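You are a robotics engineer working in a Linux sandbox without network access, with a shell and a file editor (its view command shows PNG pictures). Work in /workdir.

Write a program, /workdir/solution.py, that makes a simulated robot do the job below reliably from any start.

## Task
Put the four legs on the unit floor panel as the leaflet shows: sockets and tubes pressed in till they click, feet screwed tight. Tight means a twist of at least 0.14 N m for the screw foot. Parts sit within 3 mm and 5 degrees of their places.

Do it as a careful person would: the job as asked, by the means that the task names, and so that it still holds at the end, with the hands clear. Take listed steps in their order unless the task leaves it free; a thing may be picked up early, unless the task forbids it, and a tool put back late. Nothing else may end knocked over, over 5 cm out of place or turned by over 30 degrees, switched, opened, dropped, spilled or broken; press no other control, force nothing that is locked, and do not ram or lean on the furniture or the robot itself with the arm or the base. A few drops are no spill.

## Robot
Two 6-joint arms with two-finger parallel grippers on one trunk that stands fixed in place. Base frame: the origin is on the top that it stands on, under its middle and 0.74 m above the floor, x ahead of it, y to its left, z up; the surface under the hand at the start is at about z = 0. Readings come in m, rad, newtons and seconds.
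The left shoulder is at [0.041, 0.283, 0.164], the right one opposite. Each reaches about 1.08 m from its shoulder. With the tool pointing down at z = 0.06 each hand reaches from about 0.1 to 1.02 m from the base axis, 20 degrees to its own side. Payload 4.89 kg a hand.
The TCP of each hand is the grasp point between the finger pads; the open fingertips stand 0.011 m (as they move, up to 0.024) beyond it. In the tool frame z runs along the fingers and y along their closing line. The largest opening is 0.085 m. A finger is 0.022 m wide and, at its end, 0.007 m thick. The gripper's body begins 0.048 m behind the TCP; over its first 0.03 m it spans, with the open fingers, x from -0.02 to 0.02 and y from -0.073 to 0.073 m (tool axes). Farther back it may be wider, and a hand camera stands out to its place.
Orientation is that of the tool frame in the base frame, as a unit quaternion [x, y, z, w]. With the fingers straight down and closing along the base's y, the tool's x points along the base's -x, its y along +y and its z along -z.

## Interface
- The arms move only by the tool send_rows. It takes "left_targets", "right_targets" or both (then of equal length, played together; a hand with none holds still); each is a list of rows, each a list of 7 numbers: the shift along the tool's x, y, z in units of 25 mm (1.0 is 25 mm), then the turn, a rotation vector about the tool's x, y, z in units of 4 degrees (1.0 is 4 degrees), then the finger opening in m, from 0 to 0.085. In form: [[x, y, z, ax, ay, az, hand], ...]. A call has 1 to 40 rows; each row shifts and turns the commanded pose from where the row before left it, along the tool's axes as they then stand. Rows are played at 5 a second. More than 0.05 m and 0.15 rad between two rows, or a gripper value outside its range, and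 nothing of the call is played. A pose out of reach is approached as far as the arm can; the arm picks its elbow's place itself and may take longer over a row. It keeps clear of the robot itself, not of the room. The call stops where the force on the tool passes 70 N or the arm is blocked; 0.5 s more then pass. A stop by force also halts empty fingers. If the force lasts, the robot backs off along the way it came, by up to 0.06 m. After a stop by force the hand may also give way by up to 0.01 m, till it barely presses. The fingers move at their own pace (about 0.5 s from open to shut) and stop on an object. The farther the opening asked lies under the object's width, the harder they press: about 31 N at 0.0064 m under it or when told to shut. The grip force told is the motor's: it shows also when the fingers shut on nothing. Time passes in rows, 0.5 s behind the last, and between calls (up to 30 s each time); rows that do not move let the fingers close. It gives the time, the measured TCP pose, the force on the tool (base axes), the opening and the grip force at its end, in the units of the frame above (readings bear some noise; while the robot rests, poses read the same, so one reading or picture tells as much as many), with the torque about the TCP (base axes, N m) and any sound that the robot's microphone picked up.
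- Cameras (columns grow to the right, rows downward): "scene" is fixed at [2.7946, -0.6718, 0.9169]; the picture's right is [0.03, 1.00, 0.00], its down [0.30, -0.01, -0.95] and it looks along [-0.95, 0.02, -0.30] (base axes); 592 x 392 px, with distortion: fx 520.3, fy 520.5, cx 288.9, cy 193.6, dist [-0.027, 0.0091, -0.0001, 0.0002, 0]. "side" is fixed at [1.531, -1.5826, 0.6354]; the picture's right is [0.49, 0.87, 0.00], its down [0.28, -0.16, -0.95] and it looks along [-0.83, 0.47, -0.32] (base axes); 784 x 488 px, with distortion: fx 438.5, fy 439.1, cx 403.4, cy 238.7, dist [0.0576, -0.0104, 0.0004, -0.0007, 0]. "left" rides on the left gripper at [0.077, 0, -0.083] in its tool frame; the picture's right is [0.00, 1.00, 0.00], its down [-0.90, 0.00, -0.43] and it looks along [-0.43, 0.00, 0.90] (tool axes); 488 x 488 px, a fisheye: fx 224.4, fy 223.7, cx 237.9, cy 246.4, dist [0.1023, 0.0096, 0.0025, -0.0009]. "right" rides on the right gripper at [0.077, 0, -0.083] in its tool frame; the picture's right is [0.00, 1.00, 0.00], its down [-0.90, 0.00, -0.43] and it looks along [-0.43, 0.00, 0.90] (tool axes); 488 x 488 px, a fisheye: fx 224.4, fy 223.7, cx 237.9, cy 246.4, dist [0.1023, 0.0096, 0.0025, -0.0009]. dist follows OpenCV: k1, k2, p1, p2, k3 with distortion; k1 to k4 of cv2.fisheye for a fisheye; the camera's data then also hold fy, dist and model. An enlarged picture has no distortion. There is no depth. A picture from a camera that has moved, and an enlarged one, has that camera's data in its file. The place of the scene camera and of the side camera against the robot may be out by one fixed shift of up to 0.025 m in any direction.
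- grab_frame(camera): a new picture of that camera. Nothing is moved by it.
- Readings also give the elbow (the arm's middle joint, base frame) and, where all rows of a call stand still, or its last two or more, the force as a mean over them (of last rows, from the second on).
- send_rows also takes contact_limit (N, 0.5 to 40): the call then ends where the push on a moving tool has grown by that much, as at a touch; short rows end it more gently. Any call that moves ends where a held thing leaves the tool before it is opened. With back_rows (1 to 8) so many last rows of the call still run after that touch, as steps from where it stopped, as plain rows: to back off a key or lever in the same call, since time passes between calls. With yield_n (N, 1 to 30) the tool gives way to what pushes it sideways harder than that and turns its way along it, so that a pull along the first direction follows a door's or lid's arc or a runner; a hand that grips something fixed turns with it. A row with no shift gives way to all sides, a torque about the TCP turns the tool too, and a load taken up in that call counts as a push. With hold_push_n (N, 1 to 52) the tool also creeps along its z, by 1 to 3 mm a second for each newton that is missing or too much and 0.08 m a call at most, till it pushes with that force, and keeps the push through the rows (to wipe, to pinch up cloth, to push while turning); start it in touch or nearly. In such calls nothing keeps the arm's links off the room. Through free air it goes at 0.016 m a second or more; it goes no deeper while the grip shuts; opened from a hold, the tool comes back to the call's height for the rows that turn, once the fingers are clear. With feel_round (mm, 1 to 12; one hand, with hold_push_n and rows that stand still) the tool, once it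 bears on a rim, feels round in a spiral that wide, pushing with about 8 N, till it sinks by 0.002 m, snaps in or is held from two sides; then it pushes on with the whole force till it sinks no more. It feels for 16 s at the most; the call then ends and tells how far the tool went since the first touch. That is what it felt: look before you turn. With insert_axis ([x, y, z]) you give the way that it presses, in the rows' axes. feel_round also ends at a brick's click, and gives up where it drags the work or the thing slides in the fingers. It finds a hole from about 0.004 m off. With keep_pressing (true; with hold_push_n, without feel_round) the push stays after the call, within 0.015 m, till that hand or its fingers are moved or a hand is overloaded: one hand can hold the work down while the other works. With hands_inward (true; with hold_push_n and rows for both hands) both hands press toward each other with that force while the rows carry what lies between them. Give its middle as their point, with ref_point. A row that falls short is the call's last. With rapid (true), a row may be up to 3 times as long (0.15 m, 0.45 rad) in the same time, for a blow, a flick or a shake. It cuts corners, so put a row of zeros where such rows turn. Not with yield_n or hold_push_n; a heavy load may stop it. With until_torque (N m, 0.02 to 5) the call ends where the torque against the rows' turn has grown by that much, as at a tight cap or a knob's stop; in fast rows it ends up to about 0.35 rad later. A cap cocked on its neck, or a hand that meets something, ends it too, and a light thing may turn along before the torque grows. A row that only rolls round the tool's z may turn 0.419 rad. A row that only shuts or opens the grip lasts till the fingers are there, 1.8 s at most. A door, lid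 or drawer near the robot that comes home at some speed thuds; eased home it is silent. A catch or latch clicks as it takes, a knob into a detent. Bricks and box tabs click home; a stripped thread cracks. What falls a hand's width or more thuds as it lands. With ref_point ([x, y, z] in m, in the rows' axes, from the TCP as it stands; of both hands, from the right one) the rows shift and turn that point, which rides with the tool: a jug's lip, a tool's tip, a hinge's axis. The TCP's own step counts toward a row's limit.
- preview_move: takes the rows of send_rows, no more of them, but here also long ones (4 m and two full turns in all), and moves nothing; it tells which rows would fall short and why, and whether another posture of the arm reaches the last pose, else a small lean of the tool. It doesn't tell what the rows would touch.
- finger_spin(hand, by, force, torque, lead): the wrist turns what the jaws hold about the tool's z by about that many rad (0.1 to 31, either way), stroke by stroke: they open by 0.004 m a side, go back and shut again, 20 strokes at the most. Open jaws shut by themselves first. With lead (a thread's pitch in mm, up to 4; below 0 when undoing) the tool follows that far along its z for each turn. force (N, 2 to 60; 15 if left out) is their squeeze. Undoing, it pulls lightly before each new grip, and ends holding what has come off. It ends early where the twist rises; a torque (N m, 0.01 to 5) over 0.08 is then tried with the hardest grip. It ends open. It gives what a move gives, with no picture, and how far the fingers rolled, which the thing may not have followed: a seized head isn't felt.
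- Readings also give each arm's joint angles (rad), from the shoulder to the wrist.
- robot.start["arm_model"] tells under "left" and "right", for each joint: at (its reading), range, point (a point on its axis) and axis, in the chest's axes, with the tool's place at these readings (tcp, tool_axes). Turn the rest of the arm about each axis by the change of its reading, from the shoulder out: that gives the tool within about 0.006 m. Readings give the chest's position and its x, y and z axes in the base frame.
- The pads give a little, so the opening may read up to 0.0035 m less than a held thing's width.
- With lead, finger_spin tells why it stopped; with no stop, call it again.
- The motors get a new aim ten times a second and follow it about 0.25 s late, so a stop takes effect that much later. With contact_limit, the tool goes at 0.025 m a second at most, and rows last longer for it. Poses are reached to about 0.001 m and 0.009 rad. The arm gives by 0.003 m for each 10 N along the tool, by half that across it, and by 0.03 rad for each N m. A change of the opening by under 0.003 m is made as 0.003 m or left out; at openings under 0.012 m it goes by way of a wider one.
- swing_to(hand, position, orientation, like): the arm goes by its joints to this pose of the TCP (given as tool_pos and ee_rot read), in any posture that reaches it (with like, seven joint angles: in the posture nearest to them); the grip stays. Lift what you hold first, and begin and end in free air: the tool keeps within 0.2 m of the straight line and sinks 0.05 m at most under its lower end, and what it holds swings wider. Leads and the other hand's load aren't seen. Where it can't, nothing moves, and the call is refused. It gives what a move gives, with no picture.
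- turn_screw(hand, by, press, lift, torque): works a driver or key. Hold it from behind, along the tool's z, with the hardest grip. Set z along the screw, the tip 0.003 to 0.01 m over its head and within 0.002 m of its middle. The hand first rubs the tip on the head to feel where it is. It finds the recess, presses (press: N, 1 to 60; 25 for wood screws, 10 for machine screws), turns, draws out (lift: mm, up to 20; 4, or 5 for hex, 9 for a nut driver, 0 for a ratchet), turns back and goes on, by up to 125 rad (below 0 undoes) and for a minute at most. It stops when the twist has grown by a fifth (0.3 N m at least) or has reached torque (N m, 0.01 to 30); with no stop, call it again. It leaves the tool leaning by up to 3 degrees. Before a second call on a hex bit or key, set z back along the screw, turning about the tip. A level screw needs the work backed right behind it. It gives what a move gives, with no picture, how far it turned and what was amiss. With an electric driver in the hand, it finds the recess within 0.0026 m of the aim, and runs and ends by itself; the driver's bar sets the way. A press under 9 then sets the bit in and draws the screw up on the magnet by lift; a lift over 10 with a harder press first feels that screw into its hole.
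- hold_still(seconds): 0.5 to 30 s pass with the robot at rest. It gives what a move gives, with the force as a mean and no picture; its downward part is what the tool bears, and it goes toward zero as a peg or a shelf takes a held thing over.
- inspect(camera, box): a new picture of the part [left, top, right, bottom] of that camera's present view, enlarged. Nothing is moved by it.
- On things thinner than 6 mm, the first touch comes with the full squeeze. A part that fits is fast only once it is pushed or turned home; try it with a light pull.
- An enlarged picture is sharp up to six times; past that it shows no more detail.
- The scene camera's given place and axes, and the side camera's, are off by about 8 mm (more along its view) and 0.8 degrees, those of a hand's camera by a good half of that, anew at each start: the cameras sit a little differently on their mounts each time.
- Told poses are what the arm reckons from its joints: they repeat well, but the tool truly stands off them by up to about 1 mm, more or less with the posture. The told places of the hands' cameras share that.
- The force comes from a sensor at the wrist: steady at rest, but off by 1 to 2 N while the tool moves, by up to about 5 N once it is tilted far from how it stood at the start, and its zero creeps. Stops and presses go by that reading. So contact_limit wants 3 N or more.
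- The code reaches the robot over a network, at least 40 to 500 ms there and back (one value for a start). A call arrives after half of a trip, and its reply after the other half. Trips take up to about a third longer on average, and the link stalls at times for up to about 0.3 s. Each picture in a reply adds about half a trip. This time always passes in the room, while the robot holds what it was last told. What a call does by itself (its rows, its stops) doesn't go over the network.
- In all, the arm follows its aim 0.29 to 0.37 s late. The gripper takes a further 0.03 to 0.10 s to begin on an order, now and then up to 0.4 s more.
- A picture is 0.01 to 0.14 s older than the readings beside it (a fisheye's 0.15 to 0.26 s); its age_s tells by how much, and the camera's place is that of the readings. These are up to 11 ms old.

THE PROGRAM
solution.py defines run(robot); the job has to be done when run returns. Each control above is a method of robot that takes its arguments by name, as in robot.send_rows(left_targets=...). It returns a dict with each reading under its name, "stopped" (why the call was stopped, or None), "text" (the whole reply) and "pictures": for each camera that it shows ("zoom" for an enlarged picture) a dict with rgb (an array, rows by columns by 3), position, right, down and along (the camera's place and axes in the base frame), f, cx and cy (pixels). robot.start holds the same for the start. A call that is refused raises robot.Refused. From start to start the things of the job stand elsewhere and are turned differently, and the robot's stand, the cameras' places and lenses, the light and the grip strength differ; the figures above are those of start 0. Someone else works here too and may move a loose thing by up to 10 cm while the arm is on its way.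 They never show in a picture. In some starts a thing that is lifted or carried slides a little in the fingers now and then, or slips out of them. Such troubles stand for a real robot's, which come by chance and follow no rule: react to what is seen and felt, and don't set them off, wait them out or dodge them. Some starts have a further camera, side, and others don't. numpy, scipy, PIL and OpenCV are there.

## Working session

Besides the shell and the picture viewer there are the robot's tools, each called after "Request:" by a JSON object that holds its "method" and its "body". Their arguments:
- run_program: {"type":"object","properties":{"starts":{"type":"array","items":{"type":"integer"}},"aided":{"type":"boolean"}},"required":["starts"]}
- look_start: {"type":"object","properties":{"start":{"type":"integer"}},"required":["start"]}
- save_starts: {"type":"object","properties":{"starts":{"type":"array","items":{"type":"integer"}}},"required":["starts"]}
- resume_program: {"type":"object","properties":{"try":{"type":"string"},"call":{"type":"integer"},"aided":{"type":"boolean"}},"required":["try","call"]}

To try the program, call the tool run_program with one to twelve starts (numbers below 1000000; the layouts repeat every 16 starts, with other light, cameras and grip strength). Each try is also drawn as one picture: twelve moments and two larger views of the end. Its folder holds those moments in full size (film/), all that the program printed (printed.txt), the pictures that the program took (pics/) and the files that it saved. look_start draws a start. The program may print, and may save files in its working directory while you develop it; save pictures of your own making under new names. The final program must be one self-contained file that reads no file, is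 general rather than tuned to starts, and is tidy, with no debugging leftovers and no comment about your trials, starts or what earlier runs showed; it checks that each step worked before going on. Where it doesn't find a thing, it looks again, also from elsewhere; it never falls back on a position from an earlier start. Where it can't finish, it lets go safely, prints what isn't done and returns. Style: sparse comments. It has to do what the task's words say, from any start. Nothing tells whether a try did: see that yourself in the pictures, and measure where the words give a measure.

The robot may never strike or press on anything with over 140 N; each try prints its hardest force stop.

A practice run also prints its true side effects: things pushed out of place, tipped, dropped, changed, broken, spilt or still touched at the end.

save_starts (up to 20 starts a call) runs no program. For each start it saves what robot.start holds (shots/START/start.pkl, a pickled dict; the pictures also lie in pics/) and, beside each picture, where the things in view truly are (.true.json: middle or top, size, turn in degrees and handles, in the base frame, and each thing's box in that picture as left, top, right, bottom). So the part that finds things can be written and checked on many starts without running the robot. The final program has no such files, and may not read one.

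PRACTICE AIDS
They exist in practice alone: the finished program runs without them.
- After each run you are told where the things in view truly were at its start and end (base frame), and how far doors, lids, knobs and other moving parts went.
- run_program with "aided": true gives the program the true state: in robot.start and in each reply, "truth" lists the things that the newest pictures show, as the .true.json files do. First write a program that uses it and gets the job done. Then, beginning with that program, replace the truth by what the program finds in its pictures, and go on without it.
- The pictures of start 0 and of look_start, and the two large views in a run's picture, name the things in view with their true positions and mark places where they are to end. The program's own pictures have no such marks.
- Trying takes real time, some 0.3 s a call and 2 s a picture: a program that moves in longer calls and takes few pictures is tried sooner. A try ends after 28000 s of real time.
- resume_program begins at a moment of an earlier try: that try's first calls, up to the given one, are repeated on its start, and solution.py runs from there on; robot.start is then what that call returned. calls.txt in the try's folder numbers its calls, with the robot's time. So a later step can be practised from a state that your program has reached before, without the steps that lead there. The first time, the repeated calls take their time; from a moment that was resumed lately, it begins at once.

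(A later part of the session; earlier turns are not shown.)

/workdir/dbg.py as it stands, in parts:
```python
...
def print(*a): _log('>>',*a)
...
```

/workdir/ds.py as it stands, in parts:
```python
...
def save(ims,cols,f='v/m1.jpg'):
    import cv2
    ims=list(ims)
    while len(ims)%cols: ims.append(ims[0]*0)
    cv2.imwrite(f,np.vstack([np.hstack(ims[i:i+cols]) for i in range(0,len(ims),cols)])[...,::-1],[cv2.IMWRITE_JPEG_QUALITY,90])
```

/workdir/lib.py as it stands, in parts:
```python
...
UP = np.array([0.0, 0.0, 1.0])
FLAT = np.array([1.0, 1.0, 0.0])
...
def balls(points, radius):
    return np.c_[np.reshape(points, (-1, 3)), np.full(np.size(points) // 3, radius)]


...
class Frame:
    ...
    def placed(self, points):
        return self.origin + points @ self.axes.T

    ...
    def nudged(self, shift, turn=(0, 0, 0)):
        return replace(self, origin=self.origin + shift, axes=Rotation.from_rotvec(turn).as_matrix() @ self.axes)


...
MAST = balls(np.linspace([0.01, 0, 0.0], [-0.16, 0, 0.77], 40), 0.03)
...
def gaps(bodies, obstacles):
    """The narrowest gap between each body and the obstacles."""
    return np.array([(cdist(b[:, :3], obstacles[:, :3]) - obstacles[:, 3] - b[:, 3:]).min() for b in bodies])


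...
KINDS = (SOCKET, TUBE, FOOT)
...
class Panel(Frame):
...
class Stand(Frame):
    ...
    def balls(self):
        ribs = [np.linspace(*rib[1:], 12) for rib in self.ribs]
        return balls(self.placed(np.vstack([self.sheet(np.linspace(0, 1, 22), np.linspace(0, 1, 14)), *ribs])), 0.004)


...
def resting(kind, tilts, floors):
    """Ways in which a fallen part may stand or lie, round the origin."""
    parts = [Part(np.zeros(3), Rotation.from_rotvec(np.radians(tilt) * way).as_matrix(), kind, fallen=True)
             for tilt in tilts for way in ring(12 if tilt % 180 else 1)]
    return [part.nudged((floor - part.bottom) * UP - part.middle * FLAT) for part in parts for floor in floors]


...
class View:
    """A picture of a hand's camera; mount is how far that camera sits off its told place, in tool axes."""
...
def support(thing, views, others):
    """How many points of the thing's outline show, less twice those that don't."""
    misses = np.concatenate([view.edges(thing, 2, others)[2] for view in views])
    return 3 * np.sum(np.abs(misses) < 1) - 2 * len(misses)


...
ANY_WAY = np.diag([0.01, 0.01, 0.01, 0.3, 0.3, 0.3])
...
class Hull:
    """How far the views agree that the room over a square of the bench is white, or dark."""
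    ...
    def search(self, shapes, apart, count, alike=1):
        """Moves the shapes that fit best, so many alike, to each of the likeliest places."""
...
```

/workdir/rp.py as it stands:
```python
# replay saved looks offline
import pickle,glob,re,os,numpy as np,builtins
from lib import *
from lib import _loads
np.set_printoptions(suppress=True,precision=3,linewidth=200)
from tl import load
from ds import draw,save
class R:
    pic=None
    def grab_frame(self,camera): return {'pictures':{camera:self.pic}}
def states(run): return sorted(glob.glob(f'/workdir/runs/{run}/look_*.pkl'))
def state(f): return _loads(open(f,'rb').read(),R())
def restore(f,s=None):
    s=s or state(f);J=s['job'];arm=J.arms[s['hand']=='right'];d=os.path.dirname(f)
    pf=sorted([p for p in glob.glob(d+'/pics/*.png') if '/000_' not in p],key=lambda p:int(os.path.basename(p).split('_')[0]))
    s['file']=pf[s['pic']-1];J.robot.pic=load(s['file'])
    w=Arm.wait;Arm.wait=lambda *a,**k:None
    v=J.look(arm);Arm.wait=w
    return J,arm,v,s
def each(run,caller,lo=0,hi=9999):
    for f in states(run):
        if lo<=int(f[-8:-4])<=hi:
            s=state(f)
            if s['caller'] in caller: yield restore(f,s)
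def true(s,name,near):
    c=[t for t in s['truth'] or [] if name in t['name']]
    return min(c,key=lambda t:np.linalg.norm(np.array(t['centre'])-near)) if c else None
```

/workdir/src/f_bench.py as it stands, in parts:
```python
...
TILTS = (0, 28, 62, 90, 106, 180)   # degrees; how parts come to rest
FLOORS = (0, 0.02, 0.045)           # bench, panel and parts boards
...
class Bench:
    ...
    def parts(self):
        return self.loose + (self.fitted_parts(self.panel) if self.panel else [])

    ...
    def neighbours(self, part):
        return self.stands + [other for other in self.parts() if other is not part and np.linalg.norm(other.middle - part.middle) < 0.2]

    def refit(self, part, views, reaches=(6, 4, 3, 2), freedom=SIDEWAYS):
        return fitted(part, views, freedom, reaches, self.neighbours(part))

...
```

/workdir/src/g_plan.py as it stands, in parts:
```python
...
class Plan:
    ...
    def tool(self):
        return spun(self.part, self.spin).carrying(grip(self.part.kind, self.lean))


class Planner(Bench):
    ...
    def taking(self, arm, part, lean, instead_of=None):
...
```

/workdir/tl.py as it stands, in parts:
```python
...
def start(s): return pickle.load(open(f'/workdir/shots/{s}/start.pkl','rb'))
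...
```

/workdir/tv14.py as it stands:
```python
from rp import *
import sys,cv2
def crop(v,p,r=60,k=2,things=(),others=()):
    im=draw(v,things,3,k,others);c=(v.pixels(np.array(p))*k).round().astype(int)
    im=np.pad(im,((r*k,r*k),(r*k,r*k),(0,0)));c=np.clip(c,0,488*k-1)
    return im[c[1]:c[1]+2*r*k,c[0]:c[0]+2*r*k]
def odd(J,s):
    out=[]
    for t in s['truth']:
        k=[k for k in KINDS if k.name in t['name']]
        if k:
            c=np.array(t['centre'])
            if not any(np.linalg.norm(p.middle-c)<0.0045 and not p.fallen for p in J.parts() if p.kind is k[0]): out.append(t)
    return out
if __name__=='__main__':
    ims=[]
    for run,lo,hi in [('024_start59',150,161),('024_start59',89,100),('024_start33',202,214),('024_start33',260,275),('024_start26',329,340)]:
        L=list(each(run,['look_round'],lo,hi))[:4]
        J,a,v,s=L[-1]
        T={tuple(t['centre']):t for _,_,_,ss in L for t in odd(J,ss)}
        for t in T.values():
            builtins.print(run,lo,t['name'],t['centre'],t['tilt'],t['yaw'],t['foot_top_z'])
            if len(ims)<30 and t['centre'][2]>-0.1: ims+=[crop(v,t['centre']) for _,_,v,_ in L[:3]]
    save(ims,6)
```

```bash
cd /workdir; sed -n '/^\[111 /,/^\[135 /p' runs/026_start139/printed.txt | cut -c1-200; sed -n '/^\[29[0-9] /,/^\[303 /p' runs/026_start139/printed.txt | cut -c1-200;  sed -n '/^\[28[0-9] /,/^\[291 /p' runs/026_start129/printed.txt | cut -c1-200; cat > tp7.py <<'E'
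from rp import *
import time,warnings
warnings.simplefilter('ignore')
J=state('runs/026_start143/step_0603.pkl')['job']
part=J.loose[0];arm=J.arms[0]
others = np.vstack([MAST, *(thing.balls() for thing in J.stands + J.parts() if thing is not part)])
for spot in part.middle * FLAT + part.bottom * UP, J.panel.placed(Panel.top):
  for way in resting(part.kind, [90], [0]):
    laid=way.nudged(spot)
    builtins.print(laid.axes[:,2].round(1),round(gaps([laid.balls()], others)[0],3),[round(float(J.taking(arm,laid,np.radians(l),instead_of=part)[0].min()),2) for l in (135,45,-45)])
E
python3 tp7.py
```

```text
[111 270s] find_astray 8 [ 0.82 -0.43] [1, 0, 0] ('socket', array([ 0.824, -0.433,  0.02 ]), array([0., 0., 1.]), 602, 'err [ 1.  -0.3 -0.5] tilt 0')
[111 270s] pick socket [ 0.824  -0.4333  0.0205] right spin 0 lean -0 hole 3 cost 0.47
[117 290s] >> the fingers didn't close on the socket
[119 295s]    r cont=10 p=[ 0.824  -0.4328  0.0905] F=[-0.3  0.2  0.1] Tz=-0.05 w=0.022  
[119 295s] survey [ 0.824  -0.4328  0.    ]
[131 319s] find_astray 4 [ 0.82 -0.43] [1, 0, 0] None
[144 352s] find_astray 4 [ 0.85 -0.3 ] [1, 0, 0] ('socket', array([ 0.761, -0.407,  0.021]), array([-0.37,  0.23,  0.9 ]), 247, 'err [ 0.2 -1.  -0.4] tilt 28')
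[156 383s] find_astray 8 [ 0.76 -0.41] [1, 0, 0] ('socket', array([ 0.761, -0.407,  0.021]), array([-0.38,  0.24,  0.89]), 528, 'err [ 0.5 -0.7  0. ] tilt 28')
[156 383s] pick socket [ 0.7615 -0.4067  0.021 ] right spin 300 lean -15 hole 3 cost 0.63
[166 411s] hold err [ 0.3  0.7 -0.9] tilt 1 
[169 418s]    r cont=5 p=[ 0.867  -0.1603  0.0511] F=[ 0.1 -0.6  1. ] Tz=-0.02 w=0.0418 the force on the tool changed by as  
[170 421s]    r hold=24 p=[ 0.867  -0.1606  0.0495] F=[-7.6 -3.  24.1] Tz=-0.01 w=0.0418  ['heard: snap']
[172 425s] pick socket [ 0.7977 -0.5263  0.032 ] right spin 345 lean -0 hole 2 cost 0.08
[182 446s] hold err [ 0.6 -0.9  0.4] tilt 0 
[182 446s] >> DROP socket [ 0.838  -0.3352  0.0892]
[183 448s] >> the socket has left
[185 453s]    r cont=10 p=[ 0.8377 -0.3357  0.1392] F=[0.5 0.  0. ] Tz=-0.02 w=0.0822  
[185 453s] survey [ 0.8377 -0.3357  0.    ]
[197 477s] find_astray 4 [ 0.84 -0.34] [1, 0, 0] ('socket', array([ 0.838, -0.335,  0.028]), array([0., 0., 1.]), 303, 'err [-0.1 -0.5 -0.1] tilt 0')
[210 510s] find_astray 8 [ 0.84 -0.34] [1, 0, 0] ('socket', array([ 0.838, -0.335,  0.028]), array([0., 0., 1.]), 600, 'err [ 0.1 -0.4  0. ] tilt 0')
[210 510s] pick socket [ 0.8381 -0.3354  0.028 ] right spin 0 lean -0 hole 0 cost 0.26
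[220 538s] hold err [ 0.1 -0.7  0. ] tilt 0 
[223 544s]    r cont=5 p=[ 0.6806 -0.1265  0.0585] F=[0.  0.2 0.4] Tz=-0.01 w=0.0412 the force on the tool changed by as  
[224 547s]    r hold=8 p=[ 0.6804 -0.1266  0.0583] F=[-3.1 -0.9  9.2] Tz=-0.02 w=0.0412  
[225 550s]    r hold=8 feel=4 p=[ 0.6804 -0.1266  0.049 ] F=[0.  0.2 1.5] Tz=-0.03 w=0.0412 it sank and bears again, or is held  ['right : [0.0001, 0.0, -0.0091]']
[226 552s]    r hold=24 p=[ 0.6806 -0.1264  0.0467] F=[-6.5 -2.4 23.5] Tz=0.15 w=0.0412  ['heard: snap']
[228 556s] pick socket [ 0.7054 -0.528   0.032 ] right spin 345 lean -0 hole 1 cost 0.11
[234 569s] >> DROP socket [ 0.7056 -0.5272  0.079 ]
[235 572s] >> the socket has left
[237 577s]    r cont=10 p=[ 0.7046 -0.5271  0.1496] F=[0.1 0.5 0.3] Tz=-0.03 w=0.0822  
[237 577s] survey [ 0.7046 -0.5271  0.    ]
[249 600s] find_astray 4 [ 0.7  -0.53] [1, 0, 0] ('socket', array([ 0.705, -0.527,  0.031]), array([0., 0., 1.]), 315, 'err [ 0.2 -0.  -0.6] tilt 0')
[262 633s] find_astray 8 [ 0.71 -0.53] [1, 0, 0] ('socket', array([ 0.705, -0.527,  0.032]), array([0., 0., 1.]), 636, 'err [ 0.3 -0.1 -0.4] tilt 0')
[262 633s] pick socket [ 0.7053 -0.5271  0.0316] right spin 345 lean -0 hole 1 cost 0.23
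[272 659s] hold err [ 0.6 -0.8 -0.1] tilt 0 
[275 667s]    r cont=5 p=[ 0.6514 -0.3047  0.0491] F=[0.1 0.3 1.5] Tz=-0.04 w=0.0403 the force on the tool changed by as  
[276 669s]    r hold=24 p=[ 0.6513 -0.3046  0.0476] F=[-6.8 -0.5 22.5] Tz=0.04 w=0.0403  ['heard: snap']
[278 673s] pick socket [ 0.7076 -0.628   0.032 ] right spin 330 lean -0 hole 2 cost 0.21
[288 693s] hold err [ 0.3 -0.3 -0.6] tilt 0 
[291 701s]    r cont=5 p=[ 0.8379 -0.3358  0.0501] F=[-0.1  0.4  1.7] Tz=-0.02 w=0.0412 the force on the tool changed by as  
[292 704s]    r hold=24 p=[ 0.8383 -0.3357  0.048 ] F=[-5.7  0.5 23.6] Tz=0.16 w=0.0412  ['heard: snap']
[294 708s] pick tube [ 0.8965 -0.5238  0.059 ] right spin 345 lean -0 hole 1 cost 0.62
[302 726s]    r  p=[ 0.8105 -0.4481  0.1602] F=[-0.1  0.   0.6] Tz=-0.05 w=0.0 the held thing left the tool; the co 
[302 726s] >> the tube has left the right hand
[304 731s]    r cont=10 p=[ 0.8099 -0.4475  0.2095] F=[ 0.1 -0.3 -0.5] Tz=-0.04 w=0.022  
[304 731s] survey [ 0.8099 -0.4475  0.    ]
[316 754s] find_astray 4 [ 0.81 -0.45] [0, 1, 0] ('tube', array([ 0.843, -0.476,  0.057]), array([0., 0., 1.]), 261, 'err [ 0.8  0.2 -2. ] tilt 0')
[329 788s] find_astray 8 [ 0.84 -0.48] [0, 1, 0] ('tube', array([ 0.843, -0.476,  0.057]), array([0., 0., 1.]), 507, 'err [ 0.8  0.1 -1.8] tilt 0')
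[329 788s] pick tube [ 0.8428 -0.4759  0.0572] right spin 315 lean -0 hole 1 cost 0.17
[339 815s] hold err [ 0.7 -0.7 -1.5] tilt 1 
[342 824s]    r cont=5 p=[ 0.6503 -0.3043  0.0968] F=[-0.4  0.1  1.1] Tz=0.0 w=0.0304 the force on the tool changed by as  
[343 826s]    r hold=24 p=[ 0.6503 -0.3042  0.0956] F=[-7.1  0.5 23.7] Tz=-0.04 w=0.0304  ['heard: snap']
[345 830s] pick tube [ 0.8978 -0.624   0.059 ] right spin 345 lean 15 hole 2 cost 0.75
[355 852s] hold err [ 0.9 -0.3  0.3] tilt 0 
[358 861s]    r cont=5 p=[ 0.8345 -0.3356  0.1022] F=[ 1.2 -0.5  1. ] Tz=-0.03 w=0.0304 the force on the tool changed by as  
[359 864s]    r hold=24 p=[ 0.835  -0.3356  0.1008] F=[-0.9 -1.5 23.2] Tz=0.01 w=0.0304  ['heard: snap']
[361 868s] pick tube [0.8978 0.0186 0.059 ] right spin 30 lean 25 hole 3 cost 1.17
[372 889s] hold err [ 2.8  0.8 -0.6] tilt 0 
[375 898s]    r cont=5 p=[ 0.8633 -0.1587  0.1018] F=[ 1.5 -0.4  0.8] Tz=-0.03 w=0.0316 the force on the tool changed by as  
[376 901s]    r hold=24 p=[ 0.8635 -0.1589  0.1004] F=[-1.9 -0.8 23.1] Tz=-0.02 w=0.0316  ['heard: snap']
[378 904s] pick tube [0.9044 0.1187 0.059 ] left spin 345 lean 15 hole 0 cost 1.17
[389 934s] hold err [ 3.  -1.5  0.5] tilt 0 
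[392 941s]    l cont=5 p=[ 0.6771 -0.1247  0.1242] F=[-1.4  0.5  0.1] Tz=0.02 w=0.0307 the force on the tool changed by as  
[393 943s]    l hold=8 p=[ 0.6774 -0.1249  0.124 ] F=[-1.7  0.7  7. ] Tz=0.02 w=0.0307  
[394 954s]    l hold=8 feel=4 p=[ 0.6789 -0.1268  0.1019] F=[-0.9  0.4  0.9] Tz=-0.01 w=0.0307 it sank and bears again, or is held  ['left : [0.0014, -0.0019, -0.0226]']
[395 956s]    l hold=24 p=[ 0.6783 -0.1268  0.1002] F=[-8.3  6.4 23.1] Tz=-0.01 w=0.0307  ['heard: snap']
[397 960s] pick foot [0.8048 0.1214 0.037 ] left spin 345 lean -0 hole 0 cost 0.30
[404 976s] >> DROP foot [0.8061 0.1211 0.072 ]
[405 978s] >> the foot has left
[407 983s]    l cont=10 p=[0.8055 0.1217 0.1529] F=[ 0.  -0.6 -0.5] Tz=-0.01 w=0.0853  
[407 983s] survey [0.8055 0.1217 0.    ]
[419 1007s] find_astray 4 [0.81 0.12] [0, 0, 1] ('foot', array([0.811, 0.122, 0.039]), array([-0.31, -0.04,  0.95]), 242, 'err [6.1 1.2 1.9] tilt 0')
[432 1039s] find_astray 8 [0.81 0.12] [0, 0, 1] ('foot', array([0.806, 0.122, 0.037]), array([0., 0., 1.]), 367, 'err [ 0.9  0.6 -0.3] tilt 0')
[432 1039s] pick foot [0.8059 0.1216 0.0367] left spin 0 lean -0 hole 0 cost 0.54
[442 1068s] hold err [ 0.8 -0.2 -0.2] tilt 0 
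[445 1077s]    l cont=5 p=[ 0.6793 -0.1261  0.1596] F=[-0.7 -0.5  0.2] Tz=0.03 w=0.0536 the force on the tool changed by as  
[447 1080s] pick foot [0.7084 0.0269 0.037 ] right spin 30 lean -0 hole 1 cost 0.53
[455 1104s] >> DROP foot [0.7075 0.0269 0.1447]
[456 1107s] >> the foot has left
[457 1108s] survey [0.709  0.0274 0.    ]
[469 1132s] find_astray 4 [0.71 0.03] [0, 0, 1] ('foot', array([0.71 , 0.023, 0.04 ]), array([-0.16,  0.27,  0.95]), 212, 'err [ 3.1 -4.4  2.8] tilt 0')
[481 1164s] find_astray 8 [0.71 0.02] [0, 0, 1] ('foot', array([0.708, 0.027, 0.037]), array([0., 0., 1.]), 410, 'err [0.5 0.1 0. ] tilt 0')
[481 1164s] pick foot [0.7075 0.0271 0.037 ] right spin 45 lean -0 hole 2 cost 0.60
[491 1193s] hold err [ 0.8 -0.2 -0.1] tilt 0 
[494 1201s]    r cont=5 p=[ 0.8369 -0.3362  0.1603] F=[-0.2 -1.1 -3.3] Tz=-0.02 w=0.0536 the force on the tool changed by as  
[496 1204s] pick foot [0.714 0.127 0.037] right spin 30 lean -0 hole 1 cost 0.51
[504 1222s] >> DROP foot [0.6916 0.0573 0.218 ]
[505 1224s]    r  p=[ 0.6851 -0.0006  0.2493] F=[-0.2  0.3  0.3] Tz=-0.04 w=0.0728  ['heard: thud']
[505 1224s] >> the foot has left
[506 1226s] survey [ 0.6851 -0.0003  0.    ]
[518 1250s] find_astray 4 [ 0.69 -0.  ] [0, 0, 1] ('foot', array([0.689, 0.097, 0.064]), array([-0.23,  0.86,  0.45]), 117, 'err [ 0.6 -0.2  0.4] tilt 63')
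[531 1282s] find_astray 8 [0.69 0.1 ] [0, 0, 1] ('foot', array([0.688, 0.097, 0.064]), array([-0.24,  0.86,  0.45]), 194, 'err [ 0.5 -0.2  0.4] tilt 63')
[531 1282s] pick foot [0.6885 0.0968 0.0644] right spin 270 lean -45 hole 3 cost 2.06
[541 1307s] hold err [ 0.3 -0.   0.1] tilt 1 
[544 1315s]    r cont=5 p=[ 0.8665 -0.1661  0.1618] F=[ 0.9 -0.1 -0.2] Tz=0.06 w=0.0536 the force on the tool changed by as  
[546 1319s] pick foot [0.8004 0.0216 0.037 ] right spin 30 lean -0 hole 1 cost 0.45
[554 1337s] >> DROP foot [0.797  0.0202 0.0903]
[555 1339s] >> the foot has left
[557 1344s]    r cont=10 p=[0.7915 0.0167 0.2252] F=[-0.3  0.1  0. ] Tz=-0.03 w=0.0853  
[557 1344s] survey [0.7915 0.0167 0.    ]
[569 1367s] find_astray 4 [0.79 0.02] [0, 0, 1] ('foot', array([0.799, 0.022, 0.037]), array([0., 0., 1.]), 213, 'err [ 0.9 -0.1  0.4] tilt 0')
[581 1399s] find_astray 8 [0.8  0.02] [0, 0, 1] ('foot', array([0.799, 0.022, 0.037]), array([0., 0., 1.]), 343, 'err [ 0.9 -0.1  0.4] tilt 0')
[581 1399s] pick foot [0.7989 0.0219 0.0374] right spin 30 lean -0 hole 1 cost 0.74
[592 1429s] hold err [ 0.  -0.3  0.6] tilt 0 
[595 1437s]    r cont=5 p=[ 0.6502 -0.3047  0.1596] F=[-0.1  0.1  0.9] Tz=-0.02 w=0.0527 the force on the tool changed by as  
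[599 1446s] >> done
[599 1446s] end
[291 701s]    r cont=5 p=[ 0.8379 -0.3358  0.0501] F=[-0.1  0.4  1.7] Tz=-0.02 w=0.0412 the force on the tool changed by as  
[292 704s]    r hold=24 p=[ 0.8383 -0.3357  0.048 ] F=[-5.7  0.5 23.6] Tz=0.16 w=0.0412  ['heard: snap']
[294 708s] pick tube [ 0.8965 -0.5238  0.059 ] right spin 345 lean -0 hole 1 cost 0.62
[302 726s]    r  p=[ 0.8105 -0.4481  0.1602] F=[-0.1  0.   0.6] Tz=-0.05 w=0.0 the held thing left the tool; the co 
[302 726s] >> the tube has left the right hand
[304 731s]    r cont=10 p=[ 0.8099 -0.4475  0.2095] F=[ 0.1 -0.3 -0.5] Tz=-0.04 w=0.022  
[304 731s] survey [ 0.8099 -0.4475  0.    ]
[316 754s] find_astray 4 [ 0.81 -0.45] [0, 1, 0] ('tube', array([ 0.843, -0.476,  0.057]), array([0., 0., 1.]), 261, 'err [ 0.8  0.2 -2. ] tilt 0')
[329 788s] find_astray 8 [ 0.84 -0.48] [0, 1, 0] ('tube', array([ 0.843, -0.476,  0.057]), array([0., 0., 1.]), 507, 'err [ 0.8  0.1 -1.8] tilt 0')
[329 788s] pick tube [ 0.8428 -0.4759  0.0572] right spin 315 lean -0 hole 1 cost 0.17
[339 815s] hold err [ 0.7 -0.7 -1.5] tilt 1 
[342 824s]    r cont=5 p=[ 0.6503 -0.3043  0.0968] F=[-0.4  0.1  1.1] Tz=0.0 w=0.0304 the force on the tool changed by as  
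[343 826s]    r hold=24 p=[ 0.6503 -0.3042  0.0956] F=[-7.1  0.5 23.7] Tz=-0.04 w=0.0304  ['heard: snap']
[345 830s] pick tube [ 0.8978 -0.624   0.059 ] right spin 345 lean 15 hole 2 cost 0.75
[355 852s] hold err [ 0.9 -0.3  0.3] tilt 0 
[358 861s]    r cont=5 p=[ 0.8345 -0.3356  0.1022] F=[ 1.2 -0.5  1. ] Tz=-0.03 w=0.0304 the force on the tool changed by as  
[359 864s]    r hold=24 p=[ 0.835  -0.3356  0.1008] F=[-0.9 -1.5 23.2] Tz=0.01 w=0.0304  ['heard: snap']
[361 868s] pick tube [0.8978 0.0186 0.059 ] right spin 30 lean 25 hole 3 cost 1.17
[372 889s] hold err [ 2.8  0.8 -0.6] tilt 0 
[375 898s]    r cont=5 p=[ 0.8633 -0.1587  0.1018] F=[ 1.5 -0.4  0.8] Tz=-0.03 w=0.0316 the force on the tool changed by as  
[376 901s]    r hold=24 p=[ 0.8635 -0.1589  0.1004] F=[-1.9 -0.8 23.1] Tz=-0.02 w=0.0316  ['heard: snap']
[378 904s] pick tube [0.9044 0.1187 0.059 ] left spin 345 lean 15 hole 0 cost 1.17
[389 934s] hold err [ 3.  -1.5  0.5] tilt 0 
[392 941s]    l cont=5 p=[ 0.6771 -0.1247  0.1242] F=[-1.4  0.5  0.1] Tz=0.02 w=0.0307 the force on the tool changed by as  
[393 943s]    l hold=8 p=[ 0.6774 -0.1249  0.124 ] F=[-1.7  0.7  7. ] Tz=0.02 w=0.0307  
[394 954s]    l hold=8 feel=4 p=[ 0.6789 -0.1268  0.1019] F=[-0.9  0.4  0.9] Tz=-0.01 w=0.0307 it sank and bears again, or is held  ['left : [0.0014, -0.0019, -0.0226]']
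[395 956s]    l hold=24 p=[ 0.6783 -0.1268  0.1002] F=[-8.3  6.4 23.1] Tz=-0.01 w=0.0307  ['heard: snap']
[397 960s] pick foot [0.8048 0.1214 0.037 ] left spin 345 lean -0 hole 0 cost 0.30
[404 976s] >> DROP foot [0.8061 0.1211 0.072 ]
[405 978s] >> the foot has left
[407 983s]    l cont=10 p=[0.8055 0.1217 0.1529] F=[ 0.  -0.6 -0.5] Tz=-0.01 w=0.0853  
[407 983s] survey [0.8055 0.1217 0.    ]
[419 1007s] find_astray 4 [0.81 0.12] [0, 0, 1] ('foot', array([0.811, 0.122, 0.039]), array([-0.31, -0.04,  0.95]), 242, 'err [6.1 1.2 1.9] tilt 0')
[432 1039s] find_astray 8 [0.81 0.12] [0, 0, 1] ('foot', array([0.806, 0.122, 0.037]), array([0., 0., 1.]), 367, 'err [ 0.9  0.6 -0.3] tilt 0')
[432 1039s] pick foot [0.8059 0.1216 0.0367] left spin 0 lean -0 hole 0 cost 0.54
[442 1068s] hold err [ 0.8 -0.2 -0.2] tilt 0 
[445 1077s]    l cont=5 p=[ 0.6793 -0.1261  0.1596] F=[-0.7 -0.5  0.2] Tz=0.03 w=0.0536 the force on the tool changed by as  
[447 1080s] pick foot [0.7084 0.0269 0.037 ] right spin 30 lean -0 hole 1 cost 0.53
[455 1104s] >> DROP foot [0.7075 0.0269 0.1447]
[456 1107s] >> the foot has left
[457 1108s] survey [0.709  0.0274 0.    ]
[469 1132s] find_astray 4 [0.71 0.03] [0, 0, 1] ('foot', array([0.71 , 0.023, 0.04 ]), array([-0.16,  0.27,  0.95]), 212, 'err [ 3.1 -4.4  2.8] tilt 0')
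[481 1164s] find_astray 8 [0.71 0.02] [0, 0, 1] ('foot', array([0.708, 0.027, 0.037]), array([0., 0., 1.]), 410, 'err [0.5 0.1 0. ] tilt 0')
[481 1164s] pick foot [0.7075 0.0271 0.037 ] right spin 45 lean -0 hole 2 cost 0.60
[491 1193s] hold err [ 0.8 -0.2 -0.1] tilt 0 
[494 1201s]    r cont=5 p=[ 0.8369 -0.3362  0.1603] F=[-0.2 -1.1 -3.3] Tz=-0.02 w=0.0536 the force on the tool changed by as  
[496 1204s] pick foot [0.714 0.127 0.037] right spin 30 lean -0 hole 1 cost 0.51
[504 1222s] >> DROP foot [0.6916 0.0573 0.218 ]
[505 1224s]    r  p=[ 0.6851 -0.0006  0.2493] F=[-0.2  0.3  0.3] Tz=-0.04 w=0.0728  ['heard: thud']
[505 1224s] >> the foot has left
[506 1226s] survey [ 0.6851 -0.0003  0.    ]
[518 1250s] find_astray 4 [ 0.69 -0.  ] [0, 0, 1] ('foot', array([0.689, 0.097, 0.064]), array([-0.23,  0.86,  0.45]), 117, 'err [ 0.6 -0.2  0.4] tilt 63')
[531 1282s] find_astray 8 [0.69 0.1 ] [0, 0, 1] ('foot', array([0.688, 0.097, 0.064]), array([-0.24,  0.86,  0.45]), 194, 'err [ 0.5 -0.2  0.4] tilt 63')
[531 1282s] pick foot [0.6885 0.0968 0.0644] right spin 270 lean -45 hole 3 cost 2.06
[541 1307s] hold err [ 0.3 -0.   0.1] tilt 1 
[544 1315s]    r cont=5 p=[ 0.8665 -0.1661  0.1618] F=[ 0.9 -0.1 -0.2] Tz=0.06 w=0.0536 the force on the tool changed by as  
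[546 1319s] pick foot [0.8004 0.0216 0.037 ] right spin 30 lean -0 hole 1 cost 0.45
[554 1337s] >> DROP foot [0.797  0.0202 0.0903]
[555 1339s] >> the foot has left
[557 1344s]    r cont=10 p=[0.7915 0.0167 0.2252] F=[-0.3  0.1  0. ] Tz=-0.03 w=0.0853  
[557 1344s] survey [0.7915 0.0167 0.    ]
[569 1367s] find_astray 4 [0.79 0.02] [0, 0, 1] ('foot', array([0.799, 0.022, 0.037]), array([0., 0., 1.]), 213, 'err [ 0.9 -0.1  0.4] tilt 0')
[581 1399s] find_astray 8 [0.8  0.02] [0, 0, 1] ('foot', array([0.799, 0.022, 0.037]), array([0., 0., 1.]), 343, 'err [ 0.9 -0.1  0.4] tilt 0')
[581 1399s] pick foot [0.7989 0.0219 0.0374] right spin 30 lean -0 hole 1 cost 0.74
[592 1429s] hold err [ 0.  -0.3  0.6] tilt 0 
[595 1437s]    r cont=5 p=[ 0.6502 -0.3047  0.1596] F=[-0.1  0.1  0.9] Tz=-0.02 w=0.0527 the force on the tool changed by as  
[599 1446s] >> done
[599 1446s] end
[281 569s] pick tube [ 0.7883 -0.1542  0.059 ] left spin 330 lean 15 hole 3 cost 0.96
[289 585s]    l  p=[ 0.6297 -0.1791  0.1714] F=[1.3 1.5 0. ] Tz=-0.04 w=0.0 the held thing left the tool; the co 
[289 585s] >> the tube has left the left hand
[291 590s]    l cont=10 p=[ 0.6295 -0.1788  0.2216] F=[ 1.7  1.1 -0.7] Tz=-0.07 w=0.0218  
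[ 0. -1.  0.] 0.054 [inf, inf, inf]
[ 0.5 -0.9  0. ] 0.047 [inf, inf, inf]
[ 0.9 -0.5  0. ] 0.048 [inf, 1.68, inf]
[ 1. -0.  0.] 0.057 [inf, 1.23, inf]
[0.9 0.5 0. ] 0.058 [inf, 1.23, inf]
[0.5 0.9 0. ] 0.053 [inf, 1.24, inf]
[0. 1. 0.] 0.053 [inf, 1.27, inf]
[-0.5  0.9  0. ] 0.055 [inf, 1.32, inf]
[-0.9  0.5  0. ] 0.061 [inf, inf, inf]
[-1.  0.  0.] 0.052 [inf, inf, inf]
[-0.9 -0.5  0. ] 0.047 [inf, inf, inf]
[-0.5 -0.9  0. ] 0.05 [inf, inf, inf]
[ 0. -1.  0.] 0.078 [inf, inf, inf]
[ 0.5 -0.9  0. ] 0.075 [inf, inf, inf]
[ 0.9 -0.5  0. ] 0.073 [inf, inf, inf]
[ 1. -0.  0.] 0.079 [inf, inf, inf]
[0.9 0.5 0. ] 0.074 [inf, inf, inf]
[0.5 0.9 0. ] 0.074 [inf, inf, inf]
[0. 1. 0.] 0.079 [inf, inf, inf]
[-0.5  0.9  0. ] 0.075 [2.12, inf, inf]
[-0.9  0.5  0. ] 0.073 [inf, inf, inf]
[-1.  0.  0.] 0.079 [inf, inf, inf]
[-0.9 -0.5  0. ] 0.073 [inf, inf, inf]
[-0.5 -0.9  0. ] 0.073 [inf, inf, inf]
```

```bash
cd /workdir; sed -n '110,119p' runs/026_start139/calls.txt | cut -c1-200; cat > solution.py <<'E'
import numpy as np
def run(robot):
    def show(tag):
        o=robot.grab_frame(camera='right')
        print(tag,[(t['centre'],t['tilt']) for t in o['truth'] if 'socket' in t['name'] and t['centre'][1]>-0.48])
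    show('start');print(robot.start.get('right_tool_pos'),robot.start.get('right_gripper_width'))
    o=robot.send_rows(right_targets=[[0,0,0,0,0,0,0]]*2);print(o['right_gripper_width']);show('shut')
E
```

```text
110 270.4 s send_rows
111 270.8 s grab_frame
112 281.0 s send_rows
113 282.2 s send_rows
114 282.7 s grab_frame
115 284.2 s send_rows
116 288.5 s send_rows
117 290.4 s send_rows
118 292.0 s send_rows
119 295.3 s send_rows
```

Request:
{"method": "resume_program", "body": {"try": "026_start139", "call": 116, "aided": true}}

```text
start 139: the program ran to its end; ended at 292 s after 3 calls; force stops 0; side effects: none; picture: runs/027_start139/film.png
truly, at the start (base frame, m): unit floor panel middle [0.759, -0.231, 0.009], turned 81.0 degrees; leg socket middle [0.707, -0.627, 0.032], turned 91.0 degrees; leg tube middle [0.897, -0.623, 0.059], turned 91.0 degrees; screw foot middle [0.707, 0.027, 0.037], turned 87.0 degrees; leg socket middle [0.705, -0.527, 0.032], turned 91.0 degrees; leg tube middle [0.897, 0.015, 0.059], turned 87.0 degrees; screw foot middle [0.713, 0.126, 0.037], turned 87.0 degrees; leg socket middle [0.799, -0.625, 0.032], turned 91.0 degrees; leg tube middle [0.895, -0.523, 0.059], turned 91.0 degrees; screw foot middle [0.799, 0.021, 0.037], turned 87.0 degrees; leg socket middle [0.797, -0.525, 0.032], turned 91.0 degrees; leg tube middle [0.903, 0.115, 0.059], turned 87.0 degrees; screw foot middle [0.805, 0.121, 0.037], turned 87.0 degrees; unit floor leaflet middle [0.402, -0.281, 0.133], turned 100.0 degrees; brown spares box left lid wing middle [0.46, 0.409, 0.002], turned to 0.0 degrees (shut 90.0, open 0.0); brown spares box tuck flap middle [0.34, 0.318, 0.002], turned to -0.0 degrees (shut 90.0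, open 0.0)
truly, at the end (base frame, m): unit floor panel middle [0.759, -0.231, 0.009], turned 81.0 degrees; leg socket middle [0.707, -0.627, 0.032], turned 91.0 degrees; leg tube middle [0.897, -0.623, 0.059], turned 91.0 degrees; screw foot middle [0.707, 0.027, 0.037], turned 87.0 degrees; leg socket middle [0.705, -0.527, 0.032], turned 91.0 degrees; leg tube middle [0.897, 0.015, 0.059], turned 87.0 degrees; screw foot middle [0.713, 0.126, 0.037], turned 87.0 degrees; leg socket middle [0.761, -0.406, 0.021], turned 101.0 degrees; leg tube middle [0.895, -0.523, 0.059], turned 91.0 degrees; screw foot middle [0.799, 0.021, 0.037], turned 87.0 degrees; leg socket middle [0.797, -0.525, 0.032], turned 91.0 degrees; leg tube middle [0.903, 0.115, 0.059], turned 87.0 degrees; screw foot middle [0.805, 0.121, 0.037], turned 87.0 degrees; unit floor parts board middle [0.806, -0.575, 0.013], turned 91.0 degrees; unit floor leaflet middle [0.402, -0.281, 0.133], turned 100.0 degrees
truly, parts that move: brown spares box left lid wing turns from 90 (shut) to 0 (open) degrees: 0 at the start, 0 to 0 on the way, 0 at the end; brown spares box tuck flap turns from 90 (shut) to 0 (open) degrees: -0 at the start, -0 to -0 on the way, -0 at the end; brown spares box front wall turns from 90 (shut) to 0 (open) degrees: 0 at the start, 0 to 0 on the way, 0 at the end
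start [([0.761, -0.406, 0.021], 28)]
[0.8241, -0.4329, 0.0407] 0.0645
0.0
shut [([0.761, -0.406, 0.021], 28)]
```

```bash
cd /workdir; cat > solution.py <<'E'
import numpy as np
def run(robot):
    def show(tag):
        o=robot.grab_frame(camera='right')
        print(tag,[(t['centre'],t['tilt']) for t in o['truth'] if 'socket' in t['name'] and t['centre'][1]>-0.48])
    show('start');print(robot.start.get('right_tool_pos'))
    for k in range(8):
        o=robot.send_rows(right_targets=[[0,0,0.2,0,0,0,0.064]]*2);show(f"{o['right_tool_pos']} {o['right_force']}")
E
```

```text
(no output)
```

Request:
{"method": "resume_program", "body": {"try": "026_start139", "call": 115, "aided": true}}

```text
start 139: the program ran to its end; ended at 302 s after 17 calls; force stops 0; side effects: none; picture: runs/028_start139/film.png
truly, at the start (base frame, m): unit floor panel middle [0.759, -0.231, 0.009], turned 81.0 degrees; leg socket middle [0.707, -0.627, 0.032], turned 91.0 degrees; leg tube middle [0.897, -0.623, 0.059], turned 91.0 degrees; screw foot middle [0.707, 0.027, 0.037], turned 87.0 degrees; leg socket middle [0.705, -0.527, 0.032], turned 91.0 degrees; leg tube middle [0.897, 0.015, 0.059], turned 87.0 degrees; screw foot middle [0.713, 0.126, 0.037], turned 87.0 degrees; leg socket middle [0.799, -0.625, 0.032], turned 91.0 degrees; leg tube middle [0.895, -0.523, 0.059], turned 91.0 degrees; screw foot middle [0.799, 0.021, 0.037], turned 87.0 degrees; leg socket middle [0.797, -0.525, 0.032], turned 91.0 degrees; leg tube middle [0.903, 0.115, 0.059], turned 87.0 degrees; screw foot middle [0.805, 0.121, 0.037], turned 87.0 degrees; unit floor leaflet middle [0.402, -0.281, 0.133], turned 100.0 degrees; brown spares box left lid wing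 middle [0.46, 0.409, 0.002], turned to 0.0 degrees (shut 90.0, open 0.0); brown spares box tuck flap middle [0.34, 0.318, 0.002], turned to -0.0 degrees (shut 90.0, open 0.0)
truly, at the end (base frame, m): unit floor panel middle [0.759, -0.231, 0.009], turned 81.0 degrees; leg socket middle [0.707, -0.627, 0.032], turned 91.0 degrees; leg tube middle [0.897, -0.623, 0.059], turned 91.0 degrees; screw foot middle [0.707, 0.027, 0.037], turned 87.0 degrees; leg socket middle [0.705, -0.527, 0.032], turned 91.0 degrees; leg tube middle [0.897, 0.015, 0.059], turned 87.0 degrees; screw foot middle [0.713, 0.126, 0.037], turned 87.0 degrees; leg socket middle [0.761, -0.406, 0.021], turned 101.0 degrees; leg tube middle [0.895, -0.523, 0.059], turned 91.0 degrees; screw foot middle [0.799, 0.021, 0.037], turned 87.0 degrees; leg socket middle [0.797, -0.525, 0.032], turned 91.0 degrees; leg tube middle [0.903, 0.115, 0.059], turned 87.0 degrees; screw foot middle [0.805, 0.121, 0.037], turned 87.0 degrees; unit floor parts board middle [0.806, -0.575, 0.013], turned 91.0 degrees; unit floor leaflet middle [0.402, -0.281, 0.133], turned 100.0 degrees
truly, parts that move: brown spares box left lid wing turns from 90 (shut) to 0 (open) degrees: 0 at the start, 0 to 0 on the way, 0 at the end; brown spares box tuck flap turns from 90 (shut) to 0 (open) degrees: -0 at the start, -0 to -0 on the way, -0 at the end; brown spares box front wall turns from 90 (shut) to 0 (open) degrees: 0 at the start, 0 to 0 on the way, 0 at the end
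start [([0.823, -0.433, 0.021], 0)]
[0.8238, -0.4327, 0.1208]
[0.8242, -0.4329, 0.1106] [0.1, 0.2, 0.2] [([0.761, -0.406, 0.021], 28)]
[0.8242, -0.4326, 0.1009] [0.3, 0.1, 0.4] [([0.761, -0.406, 0.021], 28)]
[0.8241, -0.4328, 0.0904] [0.2, 0.0, 0.7] [([0.761, -0.406, 0.021], 28)]
[0.824, -0.4329, 0.0807] [0.1, 0.4, 1.1] [([0.761, -0.406, 0.021], 28)]
[0.8241, -0.4328, 0.071] [-0.2, 0.2, 0.5] [([0.761, -0.406, 0.021], 28)]
[0.8242, -0.4329, 0.061] [-0.2, 0.0, 0.1] [([0.761, -0.406, 0.021], 28)]
[0.824, -0.4329, 0.051] [-0.1, 0.4, 0.6] [([0.761, -0.406, 0.021], 28)]
[0.824, -0.4327, 0.0412] [0.2, 0.3, 0.3] [([0.761, -0.406, 0.021], 28)]
```

```bash
cd /workdir; cat > tv23.py <<'E'
from rp import *
from tv14 import crop
import sys,time
def group(run,n):
    L=list(each(run,['look_round'],n-10,n))[-4:]
    return L[-1][0],[x[2] for x in L],[t for x in L for t in x[3]['truth']],L[-1][1]
CASES=[('026_start143',399,(0.538,0.379,0.024)),('026_start143',411,(0.538,0.379,0.024)),('026_start143',511,(0.213,0.363,0.057)),('026_start143',561,(0.221,0.374,0.061)),('026_start139',131,(0.761,-0.406,0.021))]
if __name__=='__main__':
  ims=[]
  for run,n,c in CASES:
    J,V,T,a=group(run,n);place=a.tool.origin*FLAT;half=.27
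    near = [part for part in J.parts() if np.linalg.norm(part.middle - place) < half + 0.2]
    hull = Hull(V, View.darkness, J.stands + near, place, half)
    kind=next(filter(J.missing,KINDS))
    G=list(hull.search(resting(kind, TILTS, FLOORS), 0.04, 5, alike=8))
    builtins.print(run,n,[int(np.linalg.norm(g.middle-c)*1000) for g in G[::8]])
    o=[]
    for g in G:
        if np.linalg.norm(g.middle-c)<.04:
            p,s=J.refit(g,V,(8,6,4,3,2),ANY_WAY);o.append((int(np.degrees(np.arccos(g.axes[2,2]))),int(np.linalg.norm(g.middle-c)*1000),int(np.degrees(np.arccos(p.axes[2,2]))),int(np.linalg.norm(p.middle-c)*1000),round(float(s),2),int(support(p,V,J.neighbours(p)))))
    builtins.print('   ',o)
    ims+=[crop(v,c,r=45,k=3) for v in V]
  save(ims,4)
E
python3 tv23.py
```

```text
026_start143 399 [16, 190, 286, 247, 232]
    [(90, 16, 82, 13, 0.36, -329), (61, 21, 74, 19, 0.34, -362), (106, 24, 109, 21, 0.29, -395), (61, 17, 18, 31, 0.83, 146), (61, 29, 44, 14, 0.33, -341), (89, 16, 77, 18, 0.27, -398), (89, 17, 135, 12, 0.85, 164), (90, 9, 61, 10, 0.48, -188)]
026_start143 411 [8, 190, 318, 257, 273]
    [(90, 8, 48, 27, 0.7, 38), (62, 21, 39, 13, 0.37, -249), (62, 9, 29, 30, 0.85, 152), (106, 10, 155, 6, 0.79, 99), (90, 8, 64, 9, 0.4, -256), (61, 18, 69, 19, 0.32, -377), (90, 4, 88, 14, 0.29, -408), (106, 13, 112, 20, 0.29, -428)]
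026_start143 511 [93, 145, 10, 109, 296]
    [(61, 10, 47, 1, 0.76, 92), (61, 10, 73, 10, 0.32, -358), (89, 13, 91, 12, 0.35, -339), (106, 17, 111, 11, 0.29, -391), (89, 14, 90, 11, 0.35, -304), (106, 8, 94, 14, 0.34, -368), (90, 12, 95, 19, 0.4, -268), (90, 14, 98, 11, 0.3, -377)]
026_start143 561 [80, 139, 116, 17, 291]
    [(61, 17, 62, 11, 0.29, -379), (62, 11, 45, 10, 0.4, -235), (61, 5, 69, 0, 0.79, 112), (90, 19, 88, 10, 0.31, -383), (106, 13, 97, 11, 0.3, -370), (61, 9, 70, 10, 0.33, -370), (106, 22, 107, 13, 0.31, -347), (89, 22, 79, 19, 0.24, -448)]
026_start139 131 [30, 421, 347, 230, 329]
    [(61, 30, 28, 1, 0.86, 196), (89, 30, 73, 11, 0.32, -348), (89, 30, 78, 5, 0.33, -392), (89, 29, 122, 11, 0.49, -171), (89, 29, 84, 29, 0.24, -462), (106, 26, 123, 11, 0.31, -390)]
```

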